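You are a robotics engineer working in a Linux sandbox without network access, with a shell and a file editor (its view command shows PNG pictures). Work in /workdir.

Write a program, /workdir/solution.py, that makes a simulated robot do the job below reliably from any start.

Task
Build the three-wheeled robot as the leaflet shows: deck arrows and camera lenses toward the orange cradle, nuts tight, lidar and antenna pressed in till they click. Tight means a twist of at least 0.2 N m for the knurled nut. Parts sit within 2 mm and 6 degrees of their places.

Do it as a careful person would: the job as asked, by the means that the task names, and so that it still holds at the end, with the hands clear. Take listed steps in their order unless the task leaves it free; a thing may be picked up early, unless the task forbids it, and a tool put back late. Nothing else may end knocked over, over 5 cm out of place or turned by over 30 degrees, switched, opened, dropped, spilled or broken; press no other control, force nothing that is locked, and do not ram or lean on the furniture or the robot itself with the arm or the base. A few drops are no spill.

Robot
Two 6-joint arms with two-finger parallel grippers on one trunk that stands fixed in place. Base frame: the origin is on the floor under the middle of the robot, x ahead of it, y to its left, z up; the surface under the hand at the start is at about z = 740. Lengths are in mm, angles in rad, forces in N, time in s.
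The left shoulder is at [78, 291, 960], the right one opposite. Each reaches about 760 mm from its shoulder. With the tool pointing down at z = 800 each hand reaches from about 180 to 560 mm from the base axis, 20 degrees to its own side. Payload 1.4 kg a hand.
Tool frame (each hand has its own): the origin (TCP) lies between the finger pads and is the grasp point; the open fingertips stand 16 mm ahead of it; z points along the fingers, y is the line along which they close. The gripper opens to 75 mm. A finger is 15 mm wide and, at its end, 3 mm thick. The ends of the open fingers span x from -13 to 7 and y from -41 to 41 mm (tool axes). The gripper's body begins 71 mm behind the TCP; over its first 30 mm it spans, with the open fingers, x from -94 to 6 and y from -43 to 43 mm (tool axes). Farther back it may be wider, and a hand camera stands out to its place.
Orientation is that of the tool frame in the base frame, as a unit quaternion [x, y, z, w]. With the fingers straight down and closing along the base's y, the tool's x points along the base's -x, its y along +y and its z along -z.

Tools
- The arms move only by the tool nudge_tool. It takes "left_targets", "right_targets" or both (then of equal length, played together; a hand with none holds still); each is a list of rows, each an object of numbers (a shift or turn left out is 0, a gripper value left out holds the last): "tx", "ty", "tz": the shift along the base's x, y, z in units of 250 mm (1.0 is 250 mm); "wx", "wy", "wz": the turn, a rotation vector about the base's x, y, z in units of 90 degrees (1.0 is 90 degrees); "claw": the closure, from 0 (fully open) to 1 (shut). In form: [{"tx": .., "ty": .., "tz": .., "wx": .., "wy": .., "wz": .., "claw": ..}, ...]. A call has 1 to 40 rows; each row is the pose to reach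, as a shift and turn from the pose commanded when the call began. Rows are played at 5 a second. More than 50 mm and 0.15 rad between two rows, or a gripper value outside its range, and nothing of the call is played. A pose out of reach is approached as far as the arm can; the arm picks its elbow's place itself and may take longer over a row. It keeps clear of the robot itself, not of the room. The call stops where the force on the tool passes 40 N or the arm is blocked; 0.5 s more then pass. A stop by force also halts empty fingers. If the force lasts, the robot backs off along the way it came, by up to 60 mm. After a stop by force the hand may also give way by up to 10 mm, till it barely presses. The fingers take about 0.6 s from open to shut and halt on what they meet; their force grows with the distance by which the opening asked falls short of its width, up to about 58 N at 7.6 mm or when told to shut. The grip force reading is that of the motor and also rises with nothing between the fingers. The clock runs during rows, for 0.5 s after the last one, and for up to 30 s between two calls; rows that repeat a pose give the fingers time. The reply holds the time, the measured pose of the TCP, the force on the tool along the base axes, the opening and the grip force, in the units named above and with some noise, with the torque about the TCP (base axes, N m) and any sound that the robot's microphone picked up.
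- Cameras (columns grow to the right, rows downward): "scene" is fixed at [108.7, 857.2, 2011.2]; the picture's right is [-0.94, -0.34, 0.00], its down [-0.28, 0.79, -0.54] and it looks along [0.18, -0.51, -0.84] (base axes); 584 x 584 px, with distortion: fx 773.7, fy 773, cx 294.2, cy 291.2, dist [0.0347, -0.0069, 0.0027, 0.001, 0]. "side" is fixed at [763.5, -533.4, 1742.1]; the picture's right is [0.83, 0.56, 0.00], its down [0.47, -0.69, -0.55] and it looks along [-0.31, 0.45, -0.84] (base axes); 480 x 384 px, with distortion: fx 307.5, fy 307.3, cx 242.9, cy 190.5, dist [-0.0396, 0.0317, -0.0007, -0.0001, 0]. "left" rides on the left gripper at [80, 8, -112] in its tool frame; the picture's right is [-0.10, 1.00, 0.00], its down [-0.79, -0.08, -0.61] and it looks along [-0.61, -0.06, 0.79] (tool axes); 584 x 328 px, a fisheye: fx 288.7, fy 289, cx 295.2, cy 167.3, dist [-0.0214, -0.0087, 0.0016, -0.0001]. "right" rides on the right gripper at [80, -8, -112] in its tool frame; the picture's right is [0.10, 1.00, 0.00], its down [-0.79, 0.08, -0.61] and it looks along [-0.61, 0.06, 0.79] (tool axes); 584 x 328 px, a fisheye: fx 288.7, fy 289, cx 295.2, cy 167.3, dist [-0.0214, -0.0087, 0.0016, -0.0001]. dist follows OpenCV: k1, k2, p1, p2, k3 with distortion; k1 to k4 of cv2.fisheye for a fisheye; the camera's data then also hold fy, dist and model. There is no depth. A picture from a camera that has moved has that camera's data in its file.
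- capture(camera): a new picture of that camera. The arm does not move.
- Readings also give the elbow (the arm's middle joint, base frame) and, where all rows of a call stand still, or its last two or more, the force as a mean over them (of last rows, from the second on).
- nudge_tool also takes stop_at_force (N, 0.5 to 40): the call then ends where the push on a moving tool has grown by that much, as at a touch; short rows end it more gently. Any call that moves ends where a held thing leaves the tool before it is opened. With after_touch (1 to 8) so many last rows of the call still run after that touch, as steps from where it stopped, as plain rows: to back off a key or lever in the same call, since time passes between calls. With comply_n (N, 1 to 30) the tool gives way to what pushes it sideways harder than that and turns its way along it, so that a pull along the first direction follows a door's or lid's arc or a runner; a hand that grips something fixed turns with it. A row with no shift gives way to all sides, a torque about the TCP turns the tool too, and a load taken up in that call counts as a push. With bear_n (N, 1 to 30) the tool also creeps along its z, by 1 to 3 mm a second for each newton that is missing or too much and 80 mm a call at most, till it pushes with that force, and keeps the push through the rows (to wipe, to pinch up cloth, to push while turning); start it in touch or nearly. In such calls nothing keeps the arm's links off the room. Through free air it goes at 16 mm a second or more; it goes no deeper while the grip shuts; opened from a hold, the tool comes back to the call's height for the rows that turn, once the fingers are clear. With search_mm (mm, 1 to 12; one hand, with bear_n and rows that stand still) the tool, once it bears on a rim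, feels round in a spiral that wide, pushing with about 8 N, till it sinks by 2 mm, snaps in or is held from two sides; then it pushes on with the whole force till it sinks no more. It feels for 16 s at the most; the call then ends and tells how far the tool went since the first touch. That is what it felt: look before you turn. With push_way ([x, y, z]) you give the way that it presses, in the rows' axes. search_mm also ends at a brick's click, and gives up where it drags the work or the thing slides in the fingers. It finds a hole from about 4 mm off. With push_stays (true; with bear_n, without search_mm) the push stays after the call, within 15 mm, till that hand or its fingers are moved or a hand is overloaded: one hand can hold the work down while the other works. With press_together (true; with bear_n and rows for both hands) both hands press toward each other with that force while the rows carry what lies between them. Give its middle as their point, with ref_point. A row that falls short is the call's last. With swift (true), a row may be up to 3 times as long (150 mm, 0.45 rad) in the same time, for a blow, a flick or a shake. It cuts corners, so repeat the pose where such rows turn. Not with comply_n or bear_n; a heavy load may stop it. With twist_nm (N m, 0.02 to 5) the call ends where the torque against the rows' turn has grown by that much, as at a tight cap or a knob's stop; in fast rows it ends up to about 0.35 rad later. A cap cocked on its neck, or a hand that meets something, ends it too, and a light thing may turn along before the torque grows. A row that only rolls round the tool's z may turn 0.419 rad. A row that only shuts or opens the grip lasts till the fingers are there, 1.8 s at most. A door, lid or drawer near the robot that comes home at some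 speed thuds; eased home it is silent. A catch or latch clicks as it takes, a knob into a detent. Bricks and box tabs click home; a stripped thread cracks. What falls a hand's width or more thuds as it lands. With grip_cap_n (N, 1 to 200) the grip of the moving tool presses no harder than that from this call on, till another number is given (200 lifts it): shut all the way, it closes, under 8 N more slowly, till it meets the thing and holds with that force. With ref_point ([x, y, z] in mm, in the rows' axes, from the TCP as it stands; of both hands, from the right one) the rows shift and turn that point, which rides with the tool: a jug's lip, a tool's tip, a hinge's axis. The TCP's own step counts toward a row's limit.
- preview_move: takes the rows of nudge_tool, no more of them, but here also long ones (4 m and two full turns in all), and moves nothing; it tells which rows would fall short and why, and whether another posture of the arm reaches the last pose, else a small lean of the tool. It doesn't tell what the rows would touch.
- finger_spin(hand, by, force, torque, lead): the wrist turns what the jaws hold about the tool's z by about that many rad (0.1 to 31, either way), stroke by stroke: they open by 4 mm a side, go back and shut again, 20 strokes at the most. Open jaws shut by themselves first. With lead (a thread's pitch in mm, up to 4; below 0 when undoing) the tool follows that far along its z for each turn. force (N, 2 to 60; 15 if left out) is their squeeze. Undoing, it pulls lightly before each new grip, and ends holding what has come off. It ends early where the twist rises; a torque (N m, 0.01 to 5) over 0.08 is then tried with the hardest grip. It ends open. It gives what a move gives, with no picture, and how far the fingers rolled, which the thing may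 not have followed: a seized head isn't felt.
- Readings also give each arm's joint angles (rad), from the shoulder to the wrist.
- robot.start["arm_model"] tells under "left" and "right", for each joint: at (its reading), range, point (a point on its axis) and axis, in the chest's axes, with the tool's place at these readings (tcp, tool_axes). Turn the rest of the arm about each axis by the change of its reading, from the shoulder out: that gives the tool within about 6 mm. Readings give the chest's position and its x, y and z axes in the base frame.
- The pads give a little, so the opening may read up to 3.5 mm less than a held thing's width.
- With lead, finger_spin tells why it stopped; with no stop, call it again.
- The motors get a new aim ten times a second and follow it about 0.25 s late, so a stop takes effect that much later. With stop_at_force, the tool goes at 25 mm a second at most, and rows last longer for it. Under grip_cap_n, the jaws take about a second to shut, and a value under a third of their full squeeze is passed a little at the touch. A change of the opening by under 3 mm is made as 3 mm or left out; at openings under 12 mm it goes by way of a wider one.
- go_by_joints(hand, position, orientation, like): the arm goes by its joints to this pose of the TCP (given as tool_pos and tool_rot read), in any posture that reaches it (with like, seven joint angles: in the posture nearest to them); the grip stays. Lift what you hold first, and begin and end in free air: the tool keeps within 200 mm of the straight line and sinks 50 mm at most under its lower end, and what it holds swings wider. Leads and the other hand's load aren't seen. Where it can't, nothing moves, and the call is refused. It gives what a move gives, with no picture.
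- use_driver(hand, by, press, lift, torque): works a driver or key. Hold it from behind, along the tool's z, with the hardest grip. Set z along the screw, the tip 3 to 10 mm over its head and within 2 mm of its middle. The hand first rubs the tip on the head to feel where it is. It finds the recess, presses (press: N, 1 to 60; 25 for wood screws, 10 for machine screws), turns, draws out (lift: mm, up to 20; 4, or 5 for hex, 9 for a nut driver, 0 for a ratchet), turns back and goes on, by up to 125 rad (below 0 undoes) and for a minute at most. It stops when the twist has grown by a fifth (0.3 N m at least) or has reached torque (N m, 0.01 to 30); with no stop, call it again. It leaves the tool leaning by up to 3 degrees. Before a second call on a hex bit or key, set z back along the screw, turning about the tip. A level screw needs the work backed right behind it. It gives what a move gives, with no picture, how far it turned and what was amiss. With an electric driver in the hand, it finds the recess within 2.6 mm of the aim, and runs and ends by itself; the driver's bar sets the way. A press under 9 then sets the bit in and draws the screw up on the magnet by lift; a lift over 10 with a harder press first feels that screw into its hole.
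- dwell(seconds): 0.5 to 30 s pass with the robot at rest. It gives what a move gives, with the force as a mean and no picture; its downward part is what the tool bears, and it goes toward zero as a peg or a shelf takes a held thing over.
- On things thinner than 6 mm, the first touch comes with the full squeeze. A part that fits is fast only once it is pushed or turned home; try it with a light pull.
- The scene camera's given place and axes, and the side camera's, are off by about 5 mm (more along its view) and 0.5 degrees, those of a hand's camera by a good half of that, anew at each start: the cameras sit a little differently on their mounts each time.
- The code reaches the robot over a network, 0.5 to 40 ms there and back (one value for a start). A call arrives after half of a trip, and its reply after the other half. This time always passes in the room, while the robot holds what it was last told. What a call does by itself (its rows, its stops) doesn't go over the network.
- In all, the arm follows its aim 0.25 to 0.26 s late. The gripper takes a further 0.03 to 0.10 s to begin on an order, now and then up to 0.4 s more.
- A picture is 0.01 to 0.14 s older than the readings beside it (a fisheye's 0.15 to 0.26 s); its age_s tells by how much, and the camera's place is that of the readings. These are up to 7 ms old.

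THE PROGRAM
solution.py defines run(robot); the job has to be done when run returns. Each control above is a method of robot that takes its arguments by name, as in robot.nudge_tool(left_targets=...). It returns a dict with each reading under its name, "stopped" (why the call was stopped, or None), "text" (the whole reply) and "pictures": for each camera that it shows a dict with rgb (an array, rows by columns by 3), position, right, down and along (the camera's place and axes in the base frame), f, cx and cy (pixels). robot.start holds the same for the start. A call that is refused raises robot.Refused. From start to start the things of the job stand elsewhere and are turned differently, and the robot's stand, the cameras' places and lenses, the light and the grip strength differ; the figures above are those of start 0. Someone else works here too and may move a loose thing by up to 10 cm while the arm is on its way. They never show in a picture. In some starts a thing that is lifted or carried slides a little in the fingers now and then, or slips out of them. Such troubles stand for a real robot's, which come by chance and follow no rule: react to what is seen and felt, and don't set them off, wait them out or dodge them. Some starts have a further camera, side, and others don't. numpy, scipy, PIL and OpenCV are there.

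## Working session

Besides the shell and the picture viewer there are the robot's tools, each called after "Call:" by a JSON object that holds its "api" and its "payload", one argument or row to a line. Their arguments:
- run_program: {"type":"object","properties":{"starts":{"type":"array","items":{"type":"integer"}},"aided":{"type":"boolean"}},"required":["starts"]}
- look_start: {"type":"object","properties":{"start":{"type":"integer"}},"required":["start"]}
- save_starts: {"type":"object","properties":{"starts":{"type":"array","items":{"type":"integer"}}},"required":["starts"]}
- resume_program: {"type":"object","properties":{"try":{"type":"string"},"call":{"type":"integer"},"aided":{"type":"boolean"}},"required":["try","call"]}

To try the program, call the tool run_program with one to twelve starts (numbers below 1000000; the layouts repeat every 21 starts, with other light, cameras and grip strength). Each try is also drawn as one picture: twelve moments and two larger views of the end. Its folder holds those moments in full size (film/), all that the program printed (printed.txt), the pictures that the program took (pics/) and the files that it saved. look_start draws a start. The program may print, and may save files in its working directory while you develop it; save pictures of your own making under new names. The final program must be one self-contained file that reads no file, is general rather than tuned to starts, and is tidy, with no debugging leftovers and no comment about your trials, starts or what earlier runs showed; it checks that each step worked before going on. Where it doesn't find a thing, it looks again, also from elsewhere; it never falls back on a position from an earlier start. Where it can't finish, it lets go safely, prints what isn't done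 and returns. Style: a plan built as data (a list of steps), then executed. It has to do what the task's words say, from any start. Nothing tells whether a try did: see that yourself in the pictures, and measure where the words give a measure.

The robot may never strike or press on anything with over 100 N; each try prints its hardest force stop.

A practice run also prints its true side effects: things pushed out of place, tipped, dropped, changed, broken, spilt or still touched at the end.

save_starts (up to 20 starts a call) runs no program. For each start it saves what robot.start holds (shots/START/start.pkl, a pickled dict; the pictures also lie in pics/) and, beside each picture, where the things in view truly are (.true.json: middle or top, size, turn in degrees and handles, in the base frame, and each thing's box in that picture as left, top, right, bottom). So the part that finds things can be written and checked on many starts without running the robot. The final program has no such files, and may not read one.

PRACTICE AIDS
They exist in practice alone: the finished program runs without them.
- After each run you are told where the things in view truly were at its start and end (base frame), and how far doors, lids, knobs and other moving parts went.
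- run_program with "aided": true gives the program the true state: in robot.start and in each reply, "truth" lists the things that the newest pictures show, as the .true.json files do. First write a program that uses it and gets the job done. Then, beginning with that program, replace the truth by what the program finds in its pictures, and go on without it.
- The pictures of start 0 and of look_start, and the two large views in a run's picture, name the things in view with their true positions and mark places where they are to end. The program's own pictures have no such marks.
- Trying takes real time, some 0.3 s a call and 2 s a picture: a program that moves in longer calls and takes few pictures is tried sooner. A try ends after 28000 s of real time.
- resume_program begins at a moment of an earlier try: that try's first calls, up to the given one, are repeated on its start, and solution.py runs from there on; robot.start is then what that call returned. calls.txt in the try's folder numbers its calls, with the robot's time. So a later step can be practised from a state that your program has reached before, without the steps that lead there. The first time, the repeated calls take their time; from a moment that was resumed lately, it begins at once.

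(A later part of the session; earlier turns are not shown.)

Call:
{"api": "run_program", "payload": {
  "starts": [1,4,6,7,8,12,14,15,18,19],
  "aided": true
}}

```text
start 1: the program ran to its end; ended at 2563 s after 1676 calls; force stops 0; side effects: none; picture: runs/051_start1/film.png
truly, at the start (base frame, mm): drive unit middle [398.0, 478.0, 761.0], turned -109.0 degrees; drive unit middle [331.0, 258.0, 761.0], turned 105.0 degrees; drive unit middle [354.0, 69.0, 761.0], turned 111.0 degrees; short spacer middle [379.0, -289.0, 755.0], turned 103.0 degrees; short spacer middle [449.0, -526.0, 755.0], turned 94.0 degrees; short spacer middle [448.0, -144.0, 755.0], turned 166.0 degrees; long spacer middle [384.0, -60.0, 765.0], turned 72.0 degrees; long spacer middle [445.0, -477.0, 765.0], turned -46.0 degrees; long spacer middle [380.0, -208.0, 765.0], turned 178.0 degrees; lower deck middle [624.0, 243.0, 760.0], turned 180.0 degrees; upper deck middle [570.0, -205.0, 761.0], turned -90.0 degrees; robot battery middle [594.0, 485.0, 755.0], turned -121.0 degrees; robot computer middle [724.0, 411.0, 751.0], turned -70.0 degrees; stereo camera middle [424.0, -402.0, 754.0], turned 61.0 degrees; knurled nut middle [338.0, -82.0, 748.0], turned -121.0 degrees; knurled nut middle [430.0, -307.0, 748.0], turned 172.0 degrees
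truly, at the end (base frame, mm): drive unit middle [398.0, 478.0, 761.0], turned -109.0 degrees; drive unit middle [452.0, 30.0, 785.0], turned -180.0 degrees; drive unit middle [483.0, 378.0, 761.0], turned -106.0 degrees; short spacer middle [379.0, -289.0, 755.0], turned 103.0 degrees; short spacer middle [449.0, -526.0, 755.0], turned 94.0 degrees; short spacer middle [448.0, -144.0, 755.0], turned 166.0 degrees; long spacer middle [407.0, -79.0, 747.0], turned 52.0 degrees; long spacer middle [445.0, -477.0, 765.0], turned -46.0 degrees; long spacer middle [380.0, -208.0, 765.0], turned 178.0 degrees; lower deck middle [622.0, 240.0, 760.0], turned 178.0 degrees; upper deck middle [564.0, -223.0, 761.0], turned -98.0 degrees; robot battery middle [594.0, 485.0, 755.0], turned -121.0 degrees; robot computer middle [625.0, 293.0, 766.0], turned 178.0 degrees; stereo camera middle [441.0, -390.0, 754.0], turned 179.0 degrees; knurled nut middle [491.0, 87.0, 873.0], turned 30.0 degrees; knurled nut middle [590.0, 30.0, 873.0], turned 138.0 degrees
Trying again: dropped stereo.
Trying again: the stereo camera does not go into its seat.
Trying again: the stereo camera does not go into its seat.
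Trying again: the stereo camera does not go into its seat.
Trying again: the stereo camera does not go into its seat.
Trying again: the stereo camera does not go into its seat.
FAILED stereo
Trying again: dropped nut.
done nut
Trying again: dropped drive.
done drive
Trying again: dropped computer.
done computer
Trying again: dropped antenna.
Trying again: the right arm was stopped: stopped in row 3 (right hand): the arm was blocked; the commanded pose is now the measured one.
Trying again: the antenna does not go into its seat.
Trying again: no hand gets hold of the antenna.
Trying again: the fingers do not hold the antenna as meant.
Trying again: the fingers do not hold the antenna as meant.
FAILED antenna
Trying again: dropped nut.
done nut
Trying again: dropped lidar.
lution.py", line 1509, in rest
    self.take_in(self.robot.dwell(seconds=0.5))
                 ~~~~~~~~~~~~~~~~^^^^^^^^^^^^^
  File "solution.py", line 2922, in call
    if t - _T0 > TIME_CAP: raise SystemExit("time cap")
                           ^^^^^^^^^^^^^^^^^^^^^^^^^^^^
SystemExit: time cap

calls 1676 pics 440 real 2704s in calls 2077s

start 4: the program ran to its end; ended at 3001 s after 1838 calls; force stops 0; side effects: none; picture: runs/051_start4/film.png
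truly, at the start (base frame, mm): drive unit middle [363.0, 390.0, 761.0], turned 154.0 degrees; drive unit middle [292.0, 208.0, 767.0], turned 175.0 degrees; drive unit middle [271.0, 70.0, 761.0], turned 101.0 degrees; short spacer middle [386.0, 61.0, 755.0], turned -102.0 degrees; short spacer middle [333.0, -16.0, 755.0], turned 57.0 degrees; short spacer middle [407.0, -340.0, 755.0], turned -28.0 degrees; long spacer middle [342.0, -214.0, 765.0], turned -4.0 degrees; long spacer middle [331.0, -174.0, 765.0], turned 42.0 degrees; long spacer middle [261.0, -267.0, 747.0], turned -76.0 degrees; lower deck middle [520.0, 165.0, 760.0], turned -90.0 degrees; upper deck middle [551.0, -329.0, 761.0], turned -89.0 degrees; robot battery middle [623.0, 432.0, 755.0], turned 53.0 degrees; robot computer middle [740.0, 309.0, 751.0], turned -80.0 degrees; stereo camera middle [416.0, -576.0, 754.0], turned 46.0 degrees; knurled nut middle [349.0, -409.0, 748.0], turned 110.0 degrees; knurled nut middle [406.0, -467.0, 748.0], turned 37.0 degrees
truly, at the end (base frame, mm): 
Trying again: dropped drive.
done drive
Trying again: dropped nut.
done nut
Trying again: dropped stereo.
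done stereo
Trying again: dropped nut.
FAILED nut
Trying again: dropped drive.
Trying again: the left arm was stopped: stopped in row 10 (left hand): the held thing left the tool; the commanded pose is now the measured one.
 targets}, **options))
                             ~~~~~~~~~~~~~~~~~~~~~~~~~^^^^^^^^^^^^^^^^^^^^^^^^^^^^^^^^^^^^^^^^^^^^^^^^
  File "solution.py", line 2922, in call
    if t - _T0 > TIME_CAP: raise SystemExit("time cap")
                           ^^^^^^^^^^^^^^^^^^^^^^^^^^^^
SystemExit: time cap

calls 1838 pics 565 real 2700s in calls 1903s

start 6: the program ran to its end; ended at 2868 s after 1804 calls; force stops 0; side effects: none; picture: runs/051_start6/film.png
truly, at the start (base frame, mm): drive unit middle [426.0, 464.0, 761.0], turned 174.0 degrees; drive unit middle [341.0, 305.0, 771.0], turned 180.0 degrees; drive unit middle [341.0, 220.0, 771.0], turned 180.0 degrees; short spacer middle [310.0, 5.0, 755.0], turned 74.0 degrees; short spacer middle [313.0, 99.0, 755.0], turned 173.0 degrees; short spacer middle [305.0, -72.0, 755.0], turned -61.0 degrees; long spacer middle [517.0, -331.0, 769.0], turned 81.0 degrees; long spacer middle [381.0, -503.0, 765.0], turned -12.0 degrees; long spacer middle [259.0, -360.0, 765.0], turned 159.0 degrees; lower deck middle [560.0, 250.0, 760.0], turned -166.0 degrees; upper deck middle [553.0, -219.0, 761.0], turned 179.0 degrees; robot battery middle [656.0, 427.0, 755.0], turned -175.0 degrees; robot computer middle [607.0, 512.0, 751.0], turned 109.0 degrees; stereo camera middle [405.0, -319.0, 754.0], turned 1.0 degrees; knurled nut middle [387.0, -146.0, 748.0], turned -110.0 degrees; knurled nut middle [420.0, -265.0, 748.0], turned 159.0 degrees
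truly, at the end (base frame, mm): drive unit middle [426.0, 465.0, 761.0], turned 174.0 degrees; drive unit middle [402.0, 30.0, 785.0], turned -179.0 degrees; drive unit middle [584.0, 418.0, 761.0], turned 94.0 degrees; short spacer middle [310.0, 5.0, 755.0], turned 74.0 degrees; short spacer middle [313.0, 99.0, 755.0], turned 173.0 degrees; short spacer middle [305.0, -72.0, 755.0], turned -61.0 degrees; long spacer middle [517.0, -331.0, 769.0], turned 81.0 degrees; long spacer middle [381.0, -503.0, 765.0], turned -12.0 degrees; long spacer middle [259.0, -360.0, 765.0], turned 159.0 degrees; lower deck middle [560.0, 249.0, 760.0], turned -166.0 degrees; upper deck middle [550.0, -210.0, 761.0], turned -173.0 degrees; robot battery middle [562.0, 241.0, 771.0], turned -166.0 degrees; robot computer middle [368.0, -68.0, 751.0], turned 30.0 degrees; stereo camera middle [554.0, -179.0, 774.0], turned 7.0 degrees; knurled nut middle [540.0, 30.0, 873.0], turned 28.0 degrees; knurled nut middle [420.0, -265.0, 748.0], turned 159.0 degrees
Trying again: dropped drive.
done drive
Trying again: dropped stereo.
Trying again: the right arm was stopped: stopped in row 9 (right hand): the held thing left the tool; the commanded pose is now the measured one.
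Trying again: the stereo camera does not go into its seat.
done stereo
Trying again: dropped nut.
done nut
Trying again: dropped antenna.
Trying again: the fingers do not hold the antenna as meant.
Trying again: the antenna does not sit right.
Trying again: the fingers do not hold the antenna as meant.
done antenna
Trying again: dropped battery.
done battery
Trying again: dropped computer.
Trying again: the left arm was stopped: stopped in row 17 (left hand): the held thing left the tool; the commanded pose is now the measured one.
Trying again: the left arm was stopped: stopped in row 9 (left hand): the held thing left the tool; the commanded pose is now the measured one.
lution.py", line 1509, in rest
    self.take_in(self.robot.dwell(seconds=0.5))
                 ~~~~~~~~~~~~~~~~^^^^^^^^^^^^^
  File "solution.py", line 2922, in call
    if t - _T0 > TIME_CAP: raise SystemExit("time cap")
                           ^^^^^^^^^^^^^^^^^^^^^^^^^^^^
SystemExit: time cap

calls 1804 pics 435 real 2700s in calls 2083s

start 7: the program ran to its end; ended at 2779 s after 1781 calls; force stops 1, the hardest at 101 N; side effects: ov nut3 on the floor; ov drive1 is still touched; picture: runs/051_start7/film.png
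truly, at the start (base frame, mm): drive unit middle [535.0, 377.0, 761.0], turned -18.0 degrees; drive unit middle [391.0, 155.0, 771.0], turned 180.0 degrees; drive unit middle [391.0, 70.0, 771.0], turned 180.0 degrees; short spacer middle [372.0, -78.0, 755.0], turned 85.0 degrees; short spacer middle [450.0, -476.0, 755.0], turned -131.0 degrees; short spacer middle [415.0, -280.0, 755.0], turned -19.0 degrees; long spacer middle [394.0, -459.0, 765.0], turned 111.0 degrees; long spacer middle [417.0, -634.0, 765.0], turned -85.0 degrees; long spacer middle [570.0, -458.0, 756.0], turned 171.0 degrees; lower deck middle [603.0, 211.0, 756.0], turned 7.0 degrees; upper deck middle [570.0, -355.0, 761.0], turned -90.0 degrees; robot battery middle [363.0, -21.0, 755.0], turned -25.0 degrees; robot computer middle [435.0, 303.0, 751.0], turned 78.0 degrees; stereo camera middle [397.0, -168.0, 754.0], turned 96.0 degrees; knurled nut middle [340.0, -169.0, 748.0], turned 167.0 degrees; knurled nut middle [439.0, -535.0, 748.0], turned -120.0 degrees
truly, at the end (base frame, mm): drive unit middle [421.0, -255.0, 805.0], turned -2.0 degrees; drive unit middle [454.0, -119.0, 785.0], turned 180.0 degrees; drive unit middle [379.0, 413.0, 761.0], turned -91.0 degrees; short spacer middle [373.0, -83.0, 755.0], turned 82.0 degrees; short spacer middle [450.0, -476.0, 755.0], turned -131.0 degrees; short spacer middle [417.0, -302.0, 747.0], turned 3.0 degrees; long spacer middle [394.0, -459.0, 765.0], turned 111.0 degrees; long spacer middle [417.0, -634.0, 765.0], turned -85.0 degrees; long spacer middle [585.0, -452.0, 747.0], turned -178.0 degrees; lower deck middle [602.0, 212.0, 756.0], turned 7.0 degrees; upper deck middle [568.0, -341.0, 761.0], turned -90.0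 degrees; robot battery middle [601.0, 221.0, 766.0], turned 7.0 degrees; robot computer middle [609.0, 162.0, 767.0], turned 7.0 degrees; stereo camera middle [357.0, -589.0, 754.0], turned -134.0 degrees; knurled nut middle [592.0, -120.0, 873.0], turned 145.0 degrees; knurled nut middle [493.0, -62.0, 873.0], turned -60.0 degrees
Trying again: dropped drive.
done drive
Trying again: dropped nut.
done nut
Trying again: dropped stereo.
Trying again: the right arm was stopped: stopped in row 23 (right hand): the force on the tool passed its limit at 101 N (the readings are from after the stop); the commanded pose is now the measured one.
Trying again: there is no place to set the stereo camera down.
Trying again: there is no place to set the stereo camera down.
Trying again: there is no place to set the stereo camera down.
Trying again: there is no place to set the stereo camera down.
FAILED stereo
Trying again: dropped computer.
done computer
Trying again: dropped lidar.
done lidar
Trying again: dropped antenna.
Trying again: the right arm was stopped: stopped in row 5 (right hand): the arm was blocked (hand on something outside); the commanded pose is now the measured one.
Trying again: there is no place to set the antenna down.
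Trying again: there is no place to set the antenna down.
Trying again: there is no place to set the antenna down.
Trying again: there is no place to set the antenna down.
FAILED antenna
Trying again: the left hand finds no place to look from.
Trying again: dropped nut.
done nut
Trying again: the left arm was stopped: stopped in row 6 (left hand): the held thing left the tool; the commanded pose is now the measured one.
done battery
Trying again: dropped drive.
lution.py", line 1509, in rest
    self.take_in(self.robot.dwell(seconds=0.5))
                 ~~~~~~~~~~~~~~~~^^^^^^^^^^^^^
  File "solution.py", line 2922, in call
    if t - _T0 > TIME_CAP: raise SystemExit("time cap")
                           ^^^^^^^^^^^^^^^^^^^^^^^^^^^^
SystemExit: time cap

calls 1781 pics 492 real 2701s in calls 2049s

start 8: the program ran to its end; ended at 2448 s after 1546 calls; force stops 0; side effects: none; picture: runs/051_start8/film.png
truly, at the start (base frame, mm): drive unit middle [502.0, 519.0, 761.0], turned 10.0 degrees; drive unit middle [502.0, 445.0, 761.0], turned 4.0 degrees; drive unit middle [286.0, 175.0, 761.0], turned 83.0 degrees; short spacer middle [295.0, 87.0, 755.0], turned -75.0 degrees; short spacer middle [343.0, -379.0, 755.0], turned 54.0 degrees; short spacer middle [610.0, -322.0, 755.0], turned 50.0 degrees; long spacer middle [268.0, -319.0, 765.0], turned -48.0 degrees; long spacer middle [308.0, -74.0, 765.0], turned 158.0 degrees; long spacer middle [569.0, -442.0, 765.0], turned 30.0 degrees; lower deck middle [559.0, 250.0, 760.0], turned -180.0 degrees; upper deck middle [520.0, -205.0, 761.0], turned -90.0 degrees; robot battery middle [417.0, 311.0, 755.0], turned 103.0 degrees; robot computer middle [413.0, 492.0, 751.0],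 turned -63.0 degrees; stereo camera middle [369.0, -125.0, 754.0], turned -100.0 degrees; knurled nut middle [359.0, -212.0, 748.0], turned 160.0 degrees; knurled nut middle [670.0, -409.0, 748.0], turned 48.0 degrees
truly, at the end (base frame, mm): drive unit middle [502.0, 519.0, 761.0], turned 10.0 degrees; drive unit middle [403.0, 29.0, 785.0], turned -179.0 degrees; drive unit middle [512.0, -33.0, 785.0], turned -59.0 degrees; short spacer middle [295.0, 87.0, 755.0], turned -75.0 degrees; short spacer middle [343.0, -379.0, 755.0], turned 54.0 degrees; short spacer middle [610.0, -322.0, 755.0], turned 50.0 degrees; long spacer middle [268.0, -319.0, 765.0], turned -48.0 degrees; long spacer middle [270.0, -78.0, 747.0], turned 97.0 degrees; long spacer middle [569.0, -442.0, 765.0], turned 30.0 degrees; lower deck middle [559.0, 250.0, 760.0], turned -180.0 degrees; upper deck middle [513.0, -190.0, 761.0], turned -90.0 degrees; robot battery middle [417.0, 311.0, 755.0], turned 103.0 degrees; robot computer middle [413.0, 492.0, 751.0], turned -63.0 degrees; stereo camera middle [397.0, -526.0, 754.0], turned -45.0 degrees; knurled nut middle [541.0, 31.0, 873.0], turned -124.0 degrees; knurled nut middle [670.0, -409.0, 748.0], turned 48.0 degrees
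Trying again: dropped nut.
Trying again: the fingers do not get down beside the nut.
done nut
Trying again: dropped drive.
done drive
Trying again: dropped stereo.
Trying again: the stereo camera rides on the rim of its pocket.
Trying again: the stereo camera does not go into its seat.
Trying again: the stereo camera does not go into its seat.
Trying again: the stereo camera does not go into its seat.
Trying again: the stereo camera does not go into its seat.
FAILED stereo
Trying again: dropped drive.
done drive
Trying again: dropped nut.
done nut
Trying again: dropped lidar.
Trying again: the lidar does not go into its seat.
Trying again: the lidar does not go into its seat.
Trying again: the lidar does not go into its seat.
lution.py", line 1509, in rest
    self.take_in(self.robot.dwell(seconds=0.5))
                 ~~~~~~~~~~~~~~~~^^^^^^^^^^^^^
  File "solution.py", line 2922, in call
    if t - _T0 > TIME_CAP: raise SystemExit("time cap")
                           ^^^^^^^^^^^^^^^^^^^^^^^^^^^^
SystemExit: time cap

calls 1546 pics 376 real 2702s in calls 2096s

start 12: the program ran to its end; ended at 2618 s after 1723 calls; force stops 0; side effects: ov battery is still touched; picture: runs/051_start12/film.png
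truly, at the start (base frame, mm): drive unit middle [241.0, 390.0, 771.0], turned 180.0 degrees; drive unit middle [282.0, 250.0, 761.0], turned 93.0 degrees; drive unit middle [203.0, 150.0, 761.0], turned -86.0 degrees; short spacer middle [528.0, 3.0, 755.0], turned 99.0 degrees; short spacer middle [455.0, -314.0, 747.0], turned 174.0 degrees; short spacer middle [305.0, -242.0, 755.0], turned 117.0 degrees; long spacer middle [293.0, -310.0, 765.0], turned -78.0 degrees; long spacer middle [540.0, -296.0, 765.0], turned -65.0 degrees; long spacer middle [515.0, -433.0, 765.0], turned 70.0 degrees; lower deck middle [452.0, 271.0, 760.0], turned 169.0 degrees; upper deck middle [420.0, -205.0, 761.0], turned -90.0 degrees; robot battery middle [272.0, 478.0, 755.0], turned -144.0 degrees; robot computer middle [527.0, 445.0, 751.0], turned -178.0 degrees; stereo camera middle [276.0, -156.0, 754.0], turned 14.0 degrees; knurled nut middle [240.0, -33.0, 748.0], turned 3.0 degrees; knurled nut middle [574.0, -84.0, 748.0], turned 116.0 degrees
truly, at the end (base frame, mm): drive unit middle [412.0, -32.0, 785.0], turned -59.0 degrees; drive unit middle [303.0, 31.0, 785.0], turned -179.0 degrees; drive unit middle [351.0, 558.0, 761.0], turned 137.0 degrees; short spacer middle [528.0, 3.0, 755.0], turned 99.0 degrees; short spacer middle [455.0, -314.0, 747.0], turned 174.0 degrees; short spacer middle [305.0, -242.0, 755.0], turned 117.0 degrees; long spacer middle [293.0, -310.0, 765.0], turned -78.0 degrees; long spacer middle [540.0, -296.0, 765.0], turned -65.0 degrees; long spacer middle [515.0, -433.0, 765.0], turned 70.0 degrees; lower deck middle [462.0, 235.0, 761.0], turned 158.0 degrees; upper deck middle [422.0, -204.0, 761.0], turned -87.0 degrees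; robot battery middle [446.0, 220.0, 785.0], turned 164.0 degrees; robot computer middle [481.0, 283.0, 767.0], turned -22.0 degrees; stereo camera middle [364.0, -207.0, 770.0], turned -87.0 degrees; knurled nut middle [442.0, 31.0, 873.0], turned 168.0 degrees; knurled nut middle [393.0, -472.0, 750.0], turned 164.0 degrees
Trying again: dropped stereo.
Trying again: the stereo camera rides on the rim of its pocket.
done stereo
Trying again: dropped nut.
done nut
Trying again: dropped drive.
done drive
Trying again: the left arm was stopped: left hand out of reach, approached as far as the arm can.
Trying again: the computer does not sit right.
done computer
Trying again: dropped drive.
done drive
Trying again: dropped antenna.
done antenna
Trying again: dropped battery.
Trying again: the battery does not go into its seat.
Trying again: the battery does not go into its seat.
Trying again: the battery does not go into its seat.
 targets}, **options))
                             ~~~~~~~~~~~~~~~~~~~~~~~~~^^^^^^^^^^^^^^^^^^^^^^^^^^^^^^^^^^^^^^^^^^^^^^^^
  File "solution.py", line 2922, in call
    if t - _T0 > TIME_CAP: raise SystemExit("time cap")
                           ^^^^^^^^^^^^^^^^^^^^^^^^^^^^
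SystemExit: time cap

calls 1723 pics 439 real 2701s in calls 2076s

start 14: the program ran to its end; ended at 2147 s after 1326 calls; force stops 0; side effects: ov nut2 is still touched; picture: runs/051_start14/film.png
truly, at the start (base frame, mm): drive unit middle [234.0, 364.0, 761.0], turned 76.0 degrees; drive unit middle [471.0, 480.0, 761.0], turned 135.0 degrees; drive unit middle [291.0, 170.0, 771.0], turned 180.0 degrees; short spacer middle [285.0, -45.0, 755.0], turned 93.0 degrees; short spacer middle [311.0, 111.0, 755.0], turned -38.0 degrees; short spacer middle [242.0, -422.0, 761.0], turned 21.0 degrees; long spacer middle [352.0, -408.0, 765.0], turned -141.0 degrees; long spacer middle [352.0, -506.0, 765.0], turned -76.0 degrees; long spacer middle [359.0, -247.0, 765.0], turned -102.0 degrees; lower deck middle [470.0, 215.0, 760.0], turned -90.0 degrees; upper deck middle [470.0, -255.0, 761.0], turned -90.0 degrees; robot battery middle [606.0, 350.0, 755.0], turned 71.0 degrees; robot computer middle [348.0, 308.0, 751.0], turned 92.0 degrees; stereo camera middle [292.0, -389.0, 754.0], turned -100.0 degrees; knurled nut middle [575.0, -485.0, 748.0], turned 81.0 degrees; knurled nut middle [435.0, -371.0, 748.0], turned 6.0 degrees
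truly, at the end (base frame, mm): drive unit middle [460.0, -84.0, 785.0], turned -61.0 degrees; drive unit middle [467.0, 476.0, 761.0], turned 138.0 degrees; drive unit middle [353.0, -18.0, 785.0], turned 179.0 degrees; short spacer middle [285.0, -45.0, 755.0], turned 93.0 degrees; short spacer middle [311.0, 111.0, 755.0], turned -38.0 degrees; short spacer middle [242.0, -422.0, 761.0], turned 21.0 degrees; long spacer middle [352.0, -408.0, 765.0], turned -141.0 degrees; long spacer middle [352.0, -506.0, 765.0], turned -76.0 degrees; long spacer middle [359.0, -249.0, 765.0], turned -103.0 degrees; lower deck middle [471.0, 215.0, 760.0], turned -90.0 degrees; upper deck middle [472.0, -258.0, 761.0], turned -91.0 degrees; robot battery middle [606.0, 350.0, 755.0], turned 71.0 degrees; robot computer middle [418.0, 215.0, 767.0], turned 90.0 degrees; stereo camera middle [414.0, -257.0, 770.0], turned -91.0 degrees; knurled nut middle [491.0, -22.0, 873.0], turned -173.0 degrees; knurled nut middle [230.0, -15.0, 750.0], turned 71.0 degrees
Trying again: dropped stereo.
Trying again: the stereo camera rides on the rim of its pocket.
Trying again: the stereo camera rides on the rim of its pocket.
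done stereo
Trying again: dropped nut.
Trying again: the right arm was stopped: stopped in row 5 (right hand): the held thing left the tool; the commanded pose is now the measured one.
done nut
Trying again: dropped drive.
done drive
Trying again: dropped computer.
done computer
Trying again: dropped drive.
done drive
Trying again: dropped lidar.
done lidar
Trying again: dropped nut.
 targets}, **options))
                             ~~~~~~~~~~~~~~~~~~~~~~~~~^^^^^^^^^^^^^^^^^^^^^^^^^^^^^^^^^^^^^^^^^^^^^^^^
  File "solution.py", line 2922, in call
    if t - _T0 > TIME_CAP: raise SystemExit("time cap")
                           ^^^^^^^^^^^^^^^^^^^^^^^^^^^^
SystemExit: time cap

calls 1326 pics 350 real 2710s in calls 2142s

start 15: the program ran to its end; ended at 2166 s after 1365 calls; force stops 0; side effects: ov antenna on the floor; picture: runs/051_start15/film.png
truly, at the start (base frame, mm): drive unit middle [391.0, 440.0, 771.0], turned 180.0 degrees; drive unit middle [402.0, 582.0, 761.0], turned -62.0 degrees; drive unit middle [447.0, 259.0, 761.0], turned -41.0 degrees; short spacer middle [415.0, -57.0, 755.0], turned 46.0 degrees; short spacer middle [457.0, -217.0, 755.0], turned 90.0 degrees; short spacer middle [376.0, 149.0, 755.0], turned -73.0 degrees; long spacer middle [426.0, -284.0, 765.0], turned 54.0 degrees; long spacer middle [473.0, -273.0, 765.0], turned 14.0 degrees; long spacer middle [439.0, -324.0, 765.0], turned -81.0 degrees; lower deck middle [612.0, 318.0, 760.0], turned -6.0 degrees; upper deck middle [570.0, -155.0, 761.0], turned -90.0 degrees; robot battery middle [601.0, 540.0, 755.0], turned 73.0 degrees; robot computer middle [472.0, 388.0, 751.0], turned 94.0 degrees; stereo camera middle [370.0, -416.0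, 754.0], turned -31.0 degrees; knurled nut middle [383.0, -167.0, 748.0], turned 152.0 degrees; knurled nut middle [454.0, -134.0, 748.0], turned -174.0 degrees
truly, at the end (base frame, mm): drive unit middle [391.0, 440.0, 771.0], turned 180.0 degrees; drive unit middle [402.0, 582.0, 761.0], turned -62.0 degrees; drive unit middle [452.0, 79.0, 785.0], turned -180.0 degrees; short spacer middle [415.0, -57.0, 755.0], turned 46.0 degrees; short spacer middle [457.0, -217.0, 755.0], turned 90.0 degrees; short spacer middle [376.0, 149.0, 755.0], turned -73.0 degrees; long spacer middle [426.0, -284.0, 765.0], turned 54.0 degrees; long spacer middle [473.0, -273.0, 765.0], turned 14.0 degrees; long spacer middle [439.0, -324.0, 765.0], turned -81.0 degrees; lower deck middle [611.0, 319.0, 760.0], turned -6.0 degrees; upper deck middle [570.0, -155.0, 761.0], turned -90.0 degrees; robot battery middle [611.0, 327.0, 771.0], turned -6.0 degrees; robot computer middle [606.0, 267.0, 767.0], turned -6.0 degrees; stereo camera middle [512.0, -155.0, 770.0], turned -90.0 degrees; knurled nut middle [591.0, 80.0, 873.0], turned 160.0 degrees; knurled nut middle [688.0, -376.0, 748.0], turned -12.0 degrees
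Trying again: dropped nut.
done nut
Trying again: dropped drive.
Trying again: the right arm was stopped: stopped in row 5 (right hand): the held thing left the tool; the commanded pose is now the measured one.
done drive
Trying again: dropped stereo.
done stereo
Trying again: dropped computer.
done computer
Trying again: dropped battery.
Trying again: the battery does not go into its seat.
done battery
Trying again: dropped antenna.
Trying again: no hand gets hold of the antenna.
 targets}, **options))
                             ~~~~~~~~~~~~~~~~~~~~~~~~~^^^^^^^^^^^^^^^^^^^^^^^^^^^^^^^^^^^^^^^^^^^^^^^^
  File "solution.py", line 2922, in call
    if t - _T0 > TIME_CAP: raise SystemExit("time cap")
                           ^^^^^^^^^^^^^^^^^^^^^^^^^^^^
SystemExit: time cap

calls 1365 pics 373 real 2701s in calls 2111s

start 18: the program ran to its end; ended at 2842 s after 1730 calls; force stops 0; side effects: none; picture: runs/051_start18/film.png
truly, at the start (base frame, mm): drive unit middle [322.0, 367.0, 761.0], turned -174.0 degrees; drive unit middle [341.0, 205.0, 771.0], turned 180.0 degrees; drive unit middle [341.0, 120.0, 771.0], turned 180.0 degrees; short spacer middle [349.0, -386.0, 755.0], turned -167.0 degrees; short spacer middle [294.0, -372.0, 761.0], turned 171.0 degrees; short spacer middle [667.0, -293.0, 755.0], turned -10.0 degrees; long spacer middle [626.0, -445.0, 765.0], turned 91.0 degrees; long spacer middle [392.0, -430.0, 765.0], turned -174.0 degrees; long spacer middle [275.0, -281.0, 765.0], turned -59.0 degrees; lower deck middle [512.0, 232.0, 759.0], turned 169.0 degrees; upper deck middle [520.0, -305.0, 761.0], turned -90.0 degrees; robot battery middle [670.0, 218.0, 755.0], turned 1.0 degrees; robot computer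 middle [786.0, 257.0, 751.0], turned 149.0 degrees; stereo camera middle [385.0, -285.0, 754.0], turned 110.0 degrees; knurled nut middle [353.0, -523.0, 748.0], turned -143.0 degrees; knurled nut middle [695.0, -334.0, 748.0], turned 7.0 degrees
truly, at the end (base frame, mm): drive unit middle [322.0, 367.0, 761.0], turned -174.0 degrees; drive unit middle [512.0, -134.0, 785.0], turned -60.0 degrees; drive unit middle [403.0, -72.0, 785.0], turned -180.0 degrees; short spacer middle [349.0, -386.0, 755.0], turned -167.0 degrees; short spacer middle [294.0, -372.0, 761.0], turned 171.0 degrees; short spacer middle [667.0, -293.0, 755.0], turned -10.0 degrees; long spacer middle [626.0, -445.0, 765.0], turned 91.0 degrees; long spacer middle [392.0, -430.0, 765.0], turned -174.0 degrees; long spacer middle [275.0, -281.0, 765.0], turned -59.0 degrees; lower deck middle [512.0, 232.0, 759.0], turned 169.0 degrees; upper deck middle [519.0, -308.0, 761.0], turned -92.0 degrees; robot battery middle [670.0, 218.0, 755.0], turned 1.0 degrees; robot computer middle [298.0, -32.0, 751.0], turned -30.0 degrees; stereo camera middle [461.0, -306.0, 770.0], turned 88.0 degrees; knurled nut middle [542.0, -70.0, 873.0], turned -14.0 degrees; knurled nut middle [764.0, -382.0, 748.0], turned 6.0 degrees
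Trying again: dropped nut.
Trying again: the fingers do not get down beside the nut.
Trying again: the right arm was stopped: right hand out of reach, approached as far as the arm can.
done nut
Trying again: dropped stereo.
done stereo
Trying again: dropped drive.
done drive
Trying again: dropped drive.
done drive
Trying again: dropped lidar.
done lidar
Trying again: dropped computer.
 targets}, **options))
                             ~~~~~~~~~~~~~~~~~~~~~~~~~^^^^^^^^^^^^^^^^^^^^^^^^^^^^^^^^^^^^^^^^^^^^^^^^
  File "solution.py", line 2922, in call
    if t - _T0 > TIME_CAP: raise SystemExit("time cap")
                           ^^^^^^^^^^^^^^^^^^^^^^^^^^^^
SystemExit: time cap

calls 1730 pics 474 real 2705s in calls 1984s

start 19: the program ran to its end; ended at 2576 s after 1633 calls; force stops 0; side effects: none; picture: runs/051_start19/film.png
truly, at the start (base frame, mm): drive unit middle [296.0, 493.0, 761.0], turned 148.0 degrees; drive unit middle [291.0, 355.0, 771.0], turned 180.0 degrees; drive unit middle [291.0, 270.0, 771.0], turned 180.0 degrees; short spacer middle [253.0, 183.0, 755.0], turned 179.0 degrees; short spacer middle [319.0, -73.0, 755.0], turned -5.0 degrees; short spacer middle [354.0, -324.0, 755.0], turned -56.0 degrees; long spacer middle [301.0, -121.0, 765.0], turned -54.0 degrees; long spacer middle [612.0, -155.0, 765.0], turned -109.0 degrees; long spacer middle [327.0, -179.0, 765.0], turned 153.0 degrees; lower deck middle [454.0, 326.0, 760.0], turned 7.0 degrees; upper deck middle [470.0, -155.0, 761.0], turned -90.0 degrees; robot battery middle [425.0, 553.0, 755.0], turned 90.0 degrees; robot computer middle [646.0, 465.0, 751.0], turned 34.0 degrees; stereo camera middle [584.0, -412.0, 754.0], turned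 -51.0 degrees; knurled nut middle [350.0, -249.0, 748.0], turned -177.0 degrees; knurled nut middle [295.0, -12.0, 748.0], turned -66.0 degrees
truly, at the end (base frame, mm): drive unit middle [296.0, 493.0, 761.0], turned 148.0 degrees; drive unit middle [352.0, 79.0, 785.0], turned 180.0 degrees; drive unit middle [461.0, 17.0, 785.0], turned -60.0 degrees; short spacer middle [253.0, 183.0, 755.0], turned 179.0 degrees; short spacer middle [319.0, -73.0, 755.0], turned -5.0 degrees; short spacer middle [354.0, -324.0, 755.0], turned -56.0 degrees; long spacer middle [301.0, -121.0, 765.0], turned -54.0 degrees; long spacer middle [612.0, -155.0, 765.0], turned -109.0 degrees; long spacer middle [327.0, -179.0, 765.0], turned 153.0 degrees; lower deck middle [454.0, 333.0, 760.0], turned 8.0 degrees; upper deck middle [467.0, -149.0, 761.0], turned -85.0 degrees; robot battery middle [419.0, 491.0, 755.0], turned 90.0 degrees; robot computer middle [522.0, 163.0, 762.0], turned -141.0 degrees; stereo camera middle [409.0, -155.0, 770.0], turned -85.0 degrees; knurled nut middle [490.0, 80.0, 873.0], turned -153.0 degrees; knurled nut middle [428.0, -466.0, 748.0], turned -74.0 degrees
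Trying again: dropped stereo.
Trying again: the right arm was stopped: stopped in row 6 (right hand): the held thing left the tool; the commanded pose is now the measured one.
Trying again: the right arm was stopped: stopped in row 9 (right hand): the held thing left the tool; the commanded pose is now the measured one.
done stereo
Trying again: dropped nut.
done nut
Trying again: dropped drive.
done drive
Trying again: dropped lidar.
done lidar
Trying again: dropped nut.
done nut
Trying again: the right arm was stopped: stopped in row 9 (right hand): the held thing left the tool; the commanded pose is now the measured one.
done drive
Trying again: dropped battery.
Trying again: the battery does not go into its seat.
Trying again: the battery does not go into its seat.
Trying again: the battery does not go into its seat.
Trying again: the battery does not go into its seat.
Trying again: the battery does not go into its seat.
FAILED battery
Trying again: dropped computer.
lution.py", line 1509, in rest
    self.take_in(self.robot.dwell(seconds=0.5))
                 ~~~~~~~~~~~~~~~~^^^^^^^^^^^^^
  File "solution.py", line 2922, in call
    if t - _T0 > TIME_CAP: raise SystemExit("time cap")
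                           ^^^^^^^^^^^^^^^^^^^^^^^^^^^^
SystemExit: time cap

calls 1633 pics 394 real 2701s in calls 2040s
```

```bash
cd /workdir && grep -av "   fit\|TEXT\|candidate\|  rub\|  see\|  inspect" runs/051_start7/notes.txt | cut -c1-230 | awk '/DROP stereo/{f=1} f{print; n++} n>70{exit}'
```

```text
[317 665s] DROP stereo [503.41 301.32 806.29] [-0.96 -0.19  0.19]
[319 668s] TROUBLE dropped stereo 
[321 670s] relocate (stereo) ([505.54 304.16 849.24])
[328 681s] found nut ([ 440.5  -540.5   741.05])
[328 682s] found stereo ([503.96 303.53 749.6 ])
[363 718s] found nut ([ 440.49 -540.48  741.02])
[398 766s] found nut ([ 440.49 -540.46  741.02])
[404 776s] inspected stereo [-1.   -0.01  0.02] [-1.   -0.   -0.03]
[404 776s] TRUTH [481.11 316.93 750.95] (((487.00 316.00 752.00) 56.00 90))
[404 776s] checkpoint inspected
[404 777s] plan stereo direct inf best 8.25 pick 2.18 seat 1.88
[404 777s] move left 65.10 False [471.99 120.27 745.22] [-3.69 66.81 54.96 66.88 -4.43 30.04] [ -9.11  46.97 100.42  20.22  54.69  74.1 ]
[410 785s] relocate (computer) ([438.77 297.65 739.32])
[416 793s] found computer ([409.24 317.71 740.82])
[416 793s] found nut ([ 440.47 -540.45  741.  ])
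[451 836s] found nut ([ 440.47 -540.43  740.99])
[486 884s] found nut ([ 440.47 -540.41  740.98])
[492 895s] inspected stereo [-1.   -0.   -0.03] [-1.    0.   -0.03]
[492 895s] TRUTH [480.65 317.66 750.57] (((487.00 316.00 752.00) 56.00 90))
[492 895s] checkpoint inspected
[492 896s] plan stereo direct inf best 8.87 pick 3.00 seat 1.88
[492 896s] move left 65.10 False [462.79 112.62 745.22] [-3.94 67.96 52.96 67.79 -4.59 29.79] [-10.68  44.98 103.6   16.98  54.28  71.49]
[499 904s] pick miss [ 0.98 -0.74  0.66  0.13  0.34  0.08] above 22.94 opening 75.00
[501 906s] gripped 65.10 65.10 50.40
[509 919s] set down [-0.19  0.63 -0.05  0.1  -0.31 -0.04]
[512 922s] relocate (stereo) ([463.79 112.15 746.1 ])
[518 929s] found nut ([ 440.47 -540.4   740.96])
[518 930s] found stereo ([463.36 120.22 738.28])
[553 968s] found nut ([ 440.46 -540.41  740.95])
[588 1023s] found nut ([ 440.46 -540.4   740.94])
[594 1033s] inspected stereo [-0.01 -0.01  1.  ] [ 0.   -0.01  1.  ]
[594 1033s] TRUTH [463.35 120.25 739.22] (((460.00 126.00 754.00) 1.00 0))
[594 1033s] checkpoint inspected
[597 1037s] face -1.00 -0.15 0.72 [-158.48   -7.22  153.21]
[597 1037s] plan stereo direct 3.50 best 3.50 pick 2.13 seat 1.88
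[597 1037s] move right 65.10 True [ 513.38 -361.08  756.25] [ 37.16  63.    71.08   9.22 -40.48 -39.07] [ -9.42  34.72 129.07 -34.7   -6.99  -5.89]
[605 1047s] pick miss [ 1.21 -1.32 -0.79  0.19  0.    0.06] above 20.92 opening 75.00
[607 1048s] gripped 65.30 65.10 50.40
[611 1058s] TROUBLE the right arm was stopped: stopped in row 23 (right hand): the force on the tool passed its limit at 101 N (the readings are from after the stop); the commanded pose is now the measured one 
[617 1064s] TROUBLE there is no place to set the stereo camera down 
[620 1068s] TROUBLE there is no place to set the stereo camera down 
[623 1071s] TROUBLE there is no place to set the stereo camera down 
[626 1075s] TROUBLE there is no place to set the stereo camera down 
[626 1075s] FAILED the stereo camera could not be fitted
[629 1079s] checkpoint 
[629 1079s] === STEP 0 computer
[629 1080s] plan computer direct 3.33 best 3.33 pick 0.60 seat 3.22
[629 1080s] move left 33.00 True [612.48 152.98 756.01] [ -5.52  32.36 117.45  29.72 -30.14 -88.89] [-15.03  58.31  66.76  26.58  -5.9  -21.52]
[636 1090s] pick miss [ 0.33  0.48 -0.16 -0.16  0.14 -0.09] above 18.46 opening 49.00
[638 1091s] gripped 32.90 33.00 50.90
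[640 1099s] DROP computer [444.76 326.74 819.19] [-0.78  0.1   0.62]
[642 1102s] TROUBLE dropped computer 
[644 1106s] relocate (computer) ([444.25 325.27 852.9 ])
[651 1119s] found computer ([463.96 368.81 744.93])
[651 1119s] found nut ([ 440.46 -540.38  740.94])
[686 1177s] found nut ([ 440.46 -540.38  740.92])
[721 1235s] found nut ([ 440.45 -540.37  740.91])
[729 1251s] set down [-1.75  3.37 -0.67  0.65  0.72  0.18]
[740 1262s] inspected computer [ 0.01 -0.01  1.  ] [-0. -0. -1.]
[740 1262s] TRUTH [464.62 368.66 761.69] None
[740 1263s] checkpoint inspected
[740 1266s] plan computer direct inf best 13.99 pick 1.72 seat 3.22
[740 1266s] move left 55.20 False [467.73 181.05 756.5 ] [  8.66  31.82 144.69 -47.95  -3.82  -2.74] [  3.06  52.65  96.89  33.56  37.47 -86.14]
[743 1271s] relocate (drive) ([544.74 369.62 761.83])
[750 1281s] found drive ([546.52 375.49 761.13])
[750 1281s] found nut ([ 440.29 -540.39  740.44])
[785 1315s] found nut ([ 440.29 -540.39  740.42])
[820 1359s] found nut ([ 440.29 -540.37  740.42])
[826 1368s] inspected computer [ 0. -0. -1.] [ 0. -0. -1.]
[826 1368s] TRUTH [464.02 368.69 760.61] None
[826 1368s] checkpoint inspected
```

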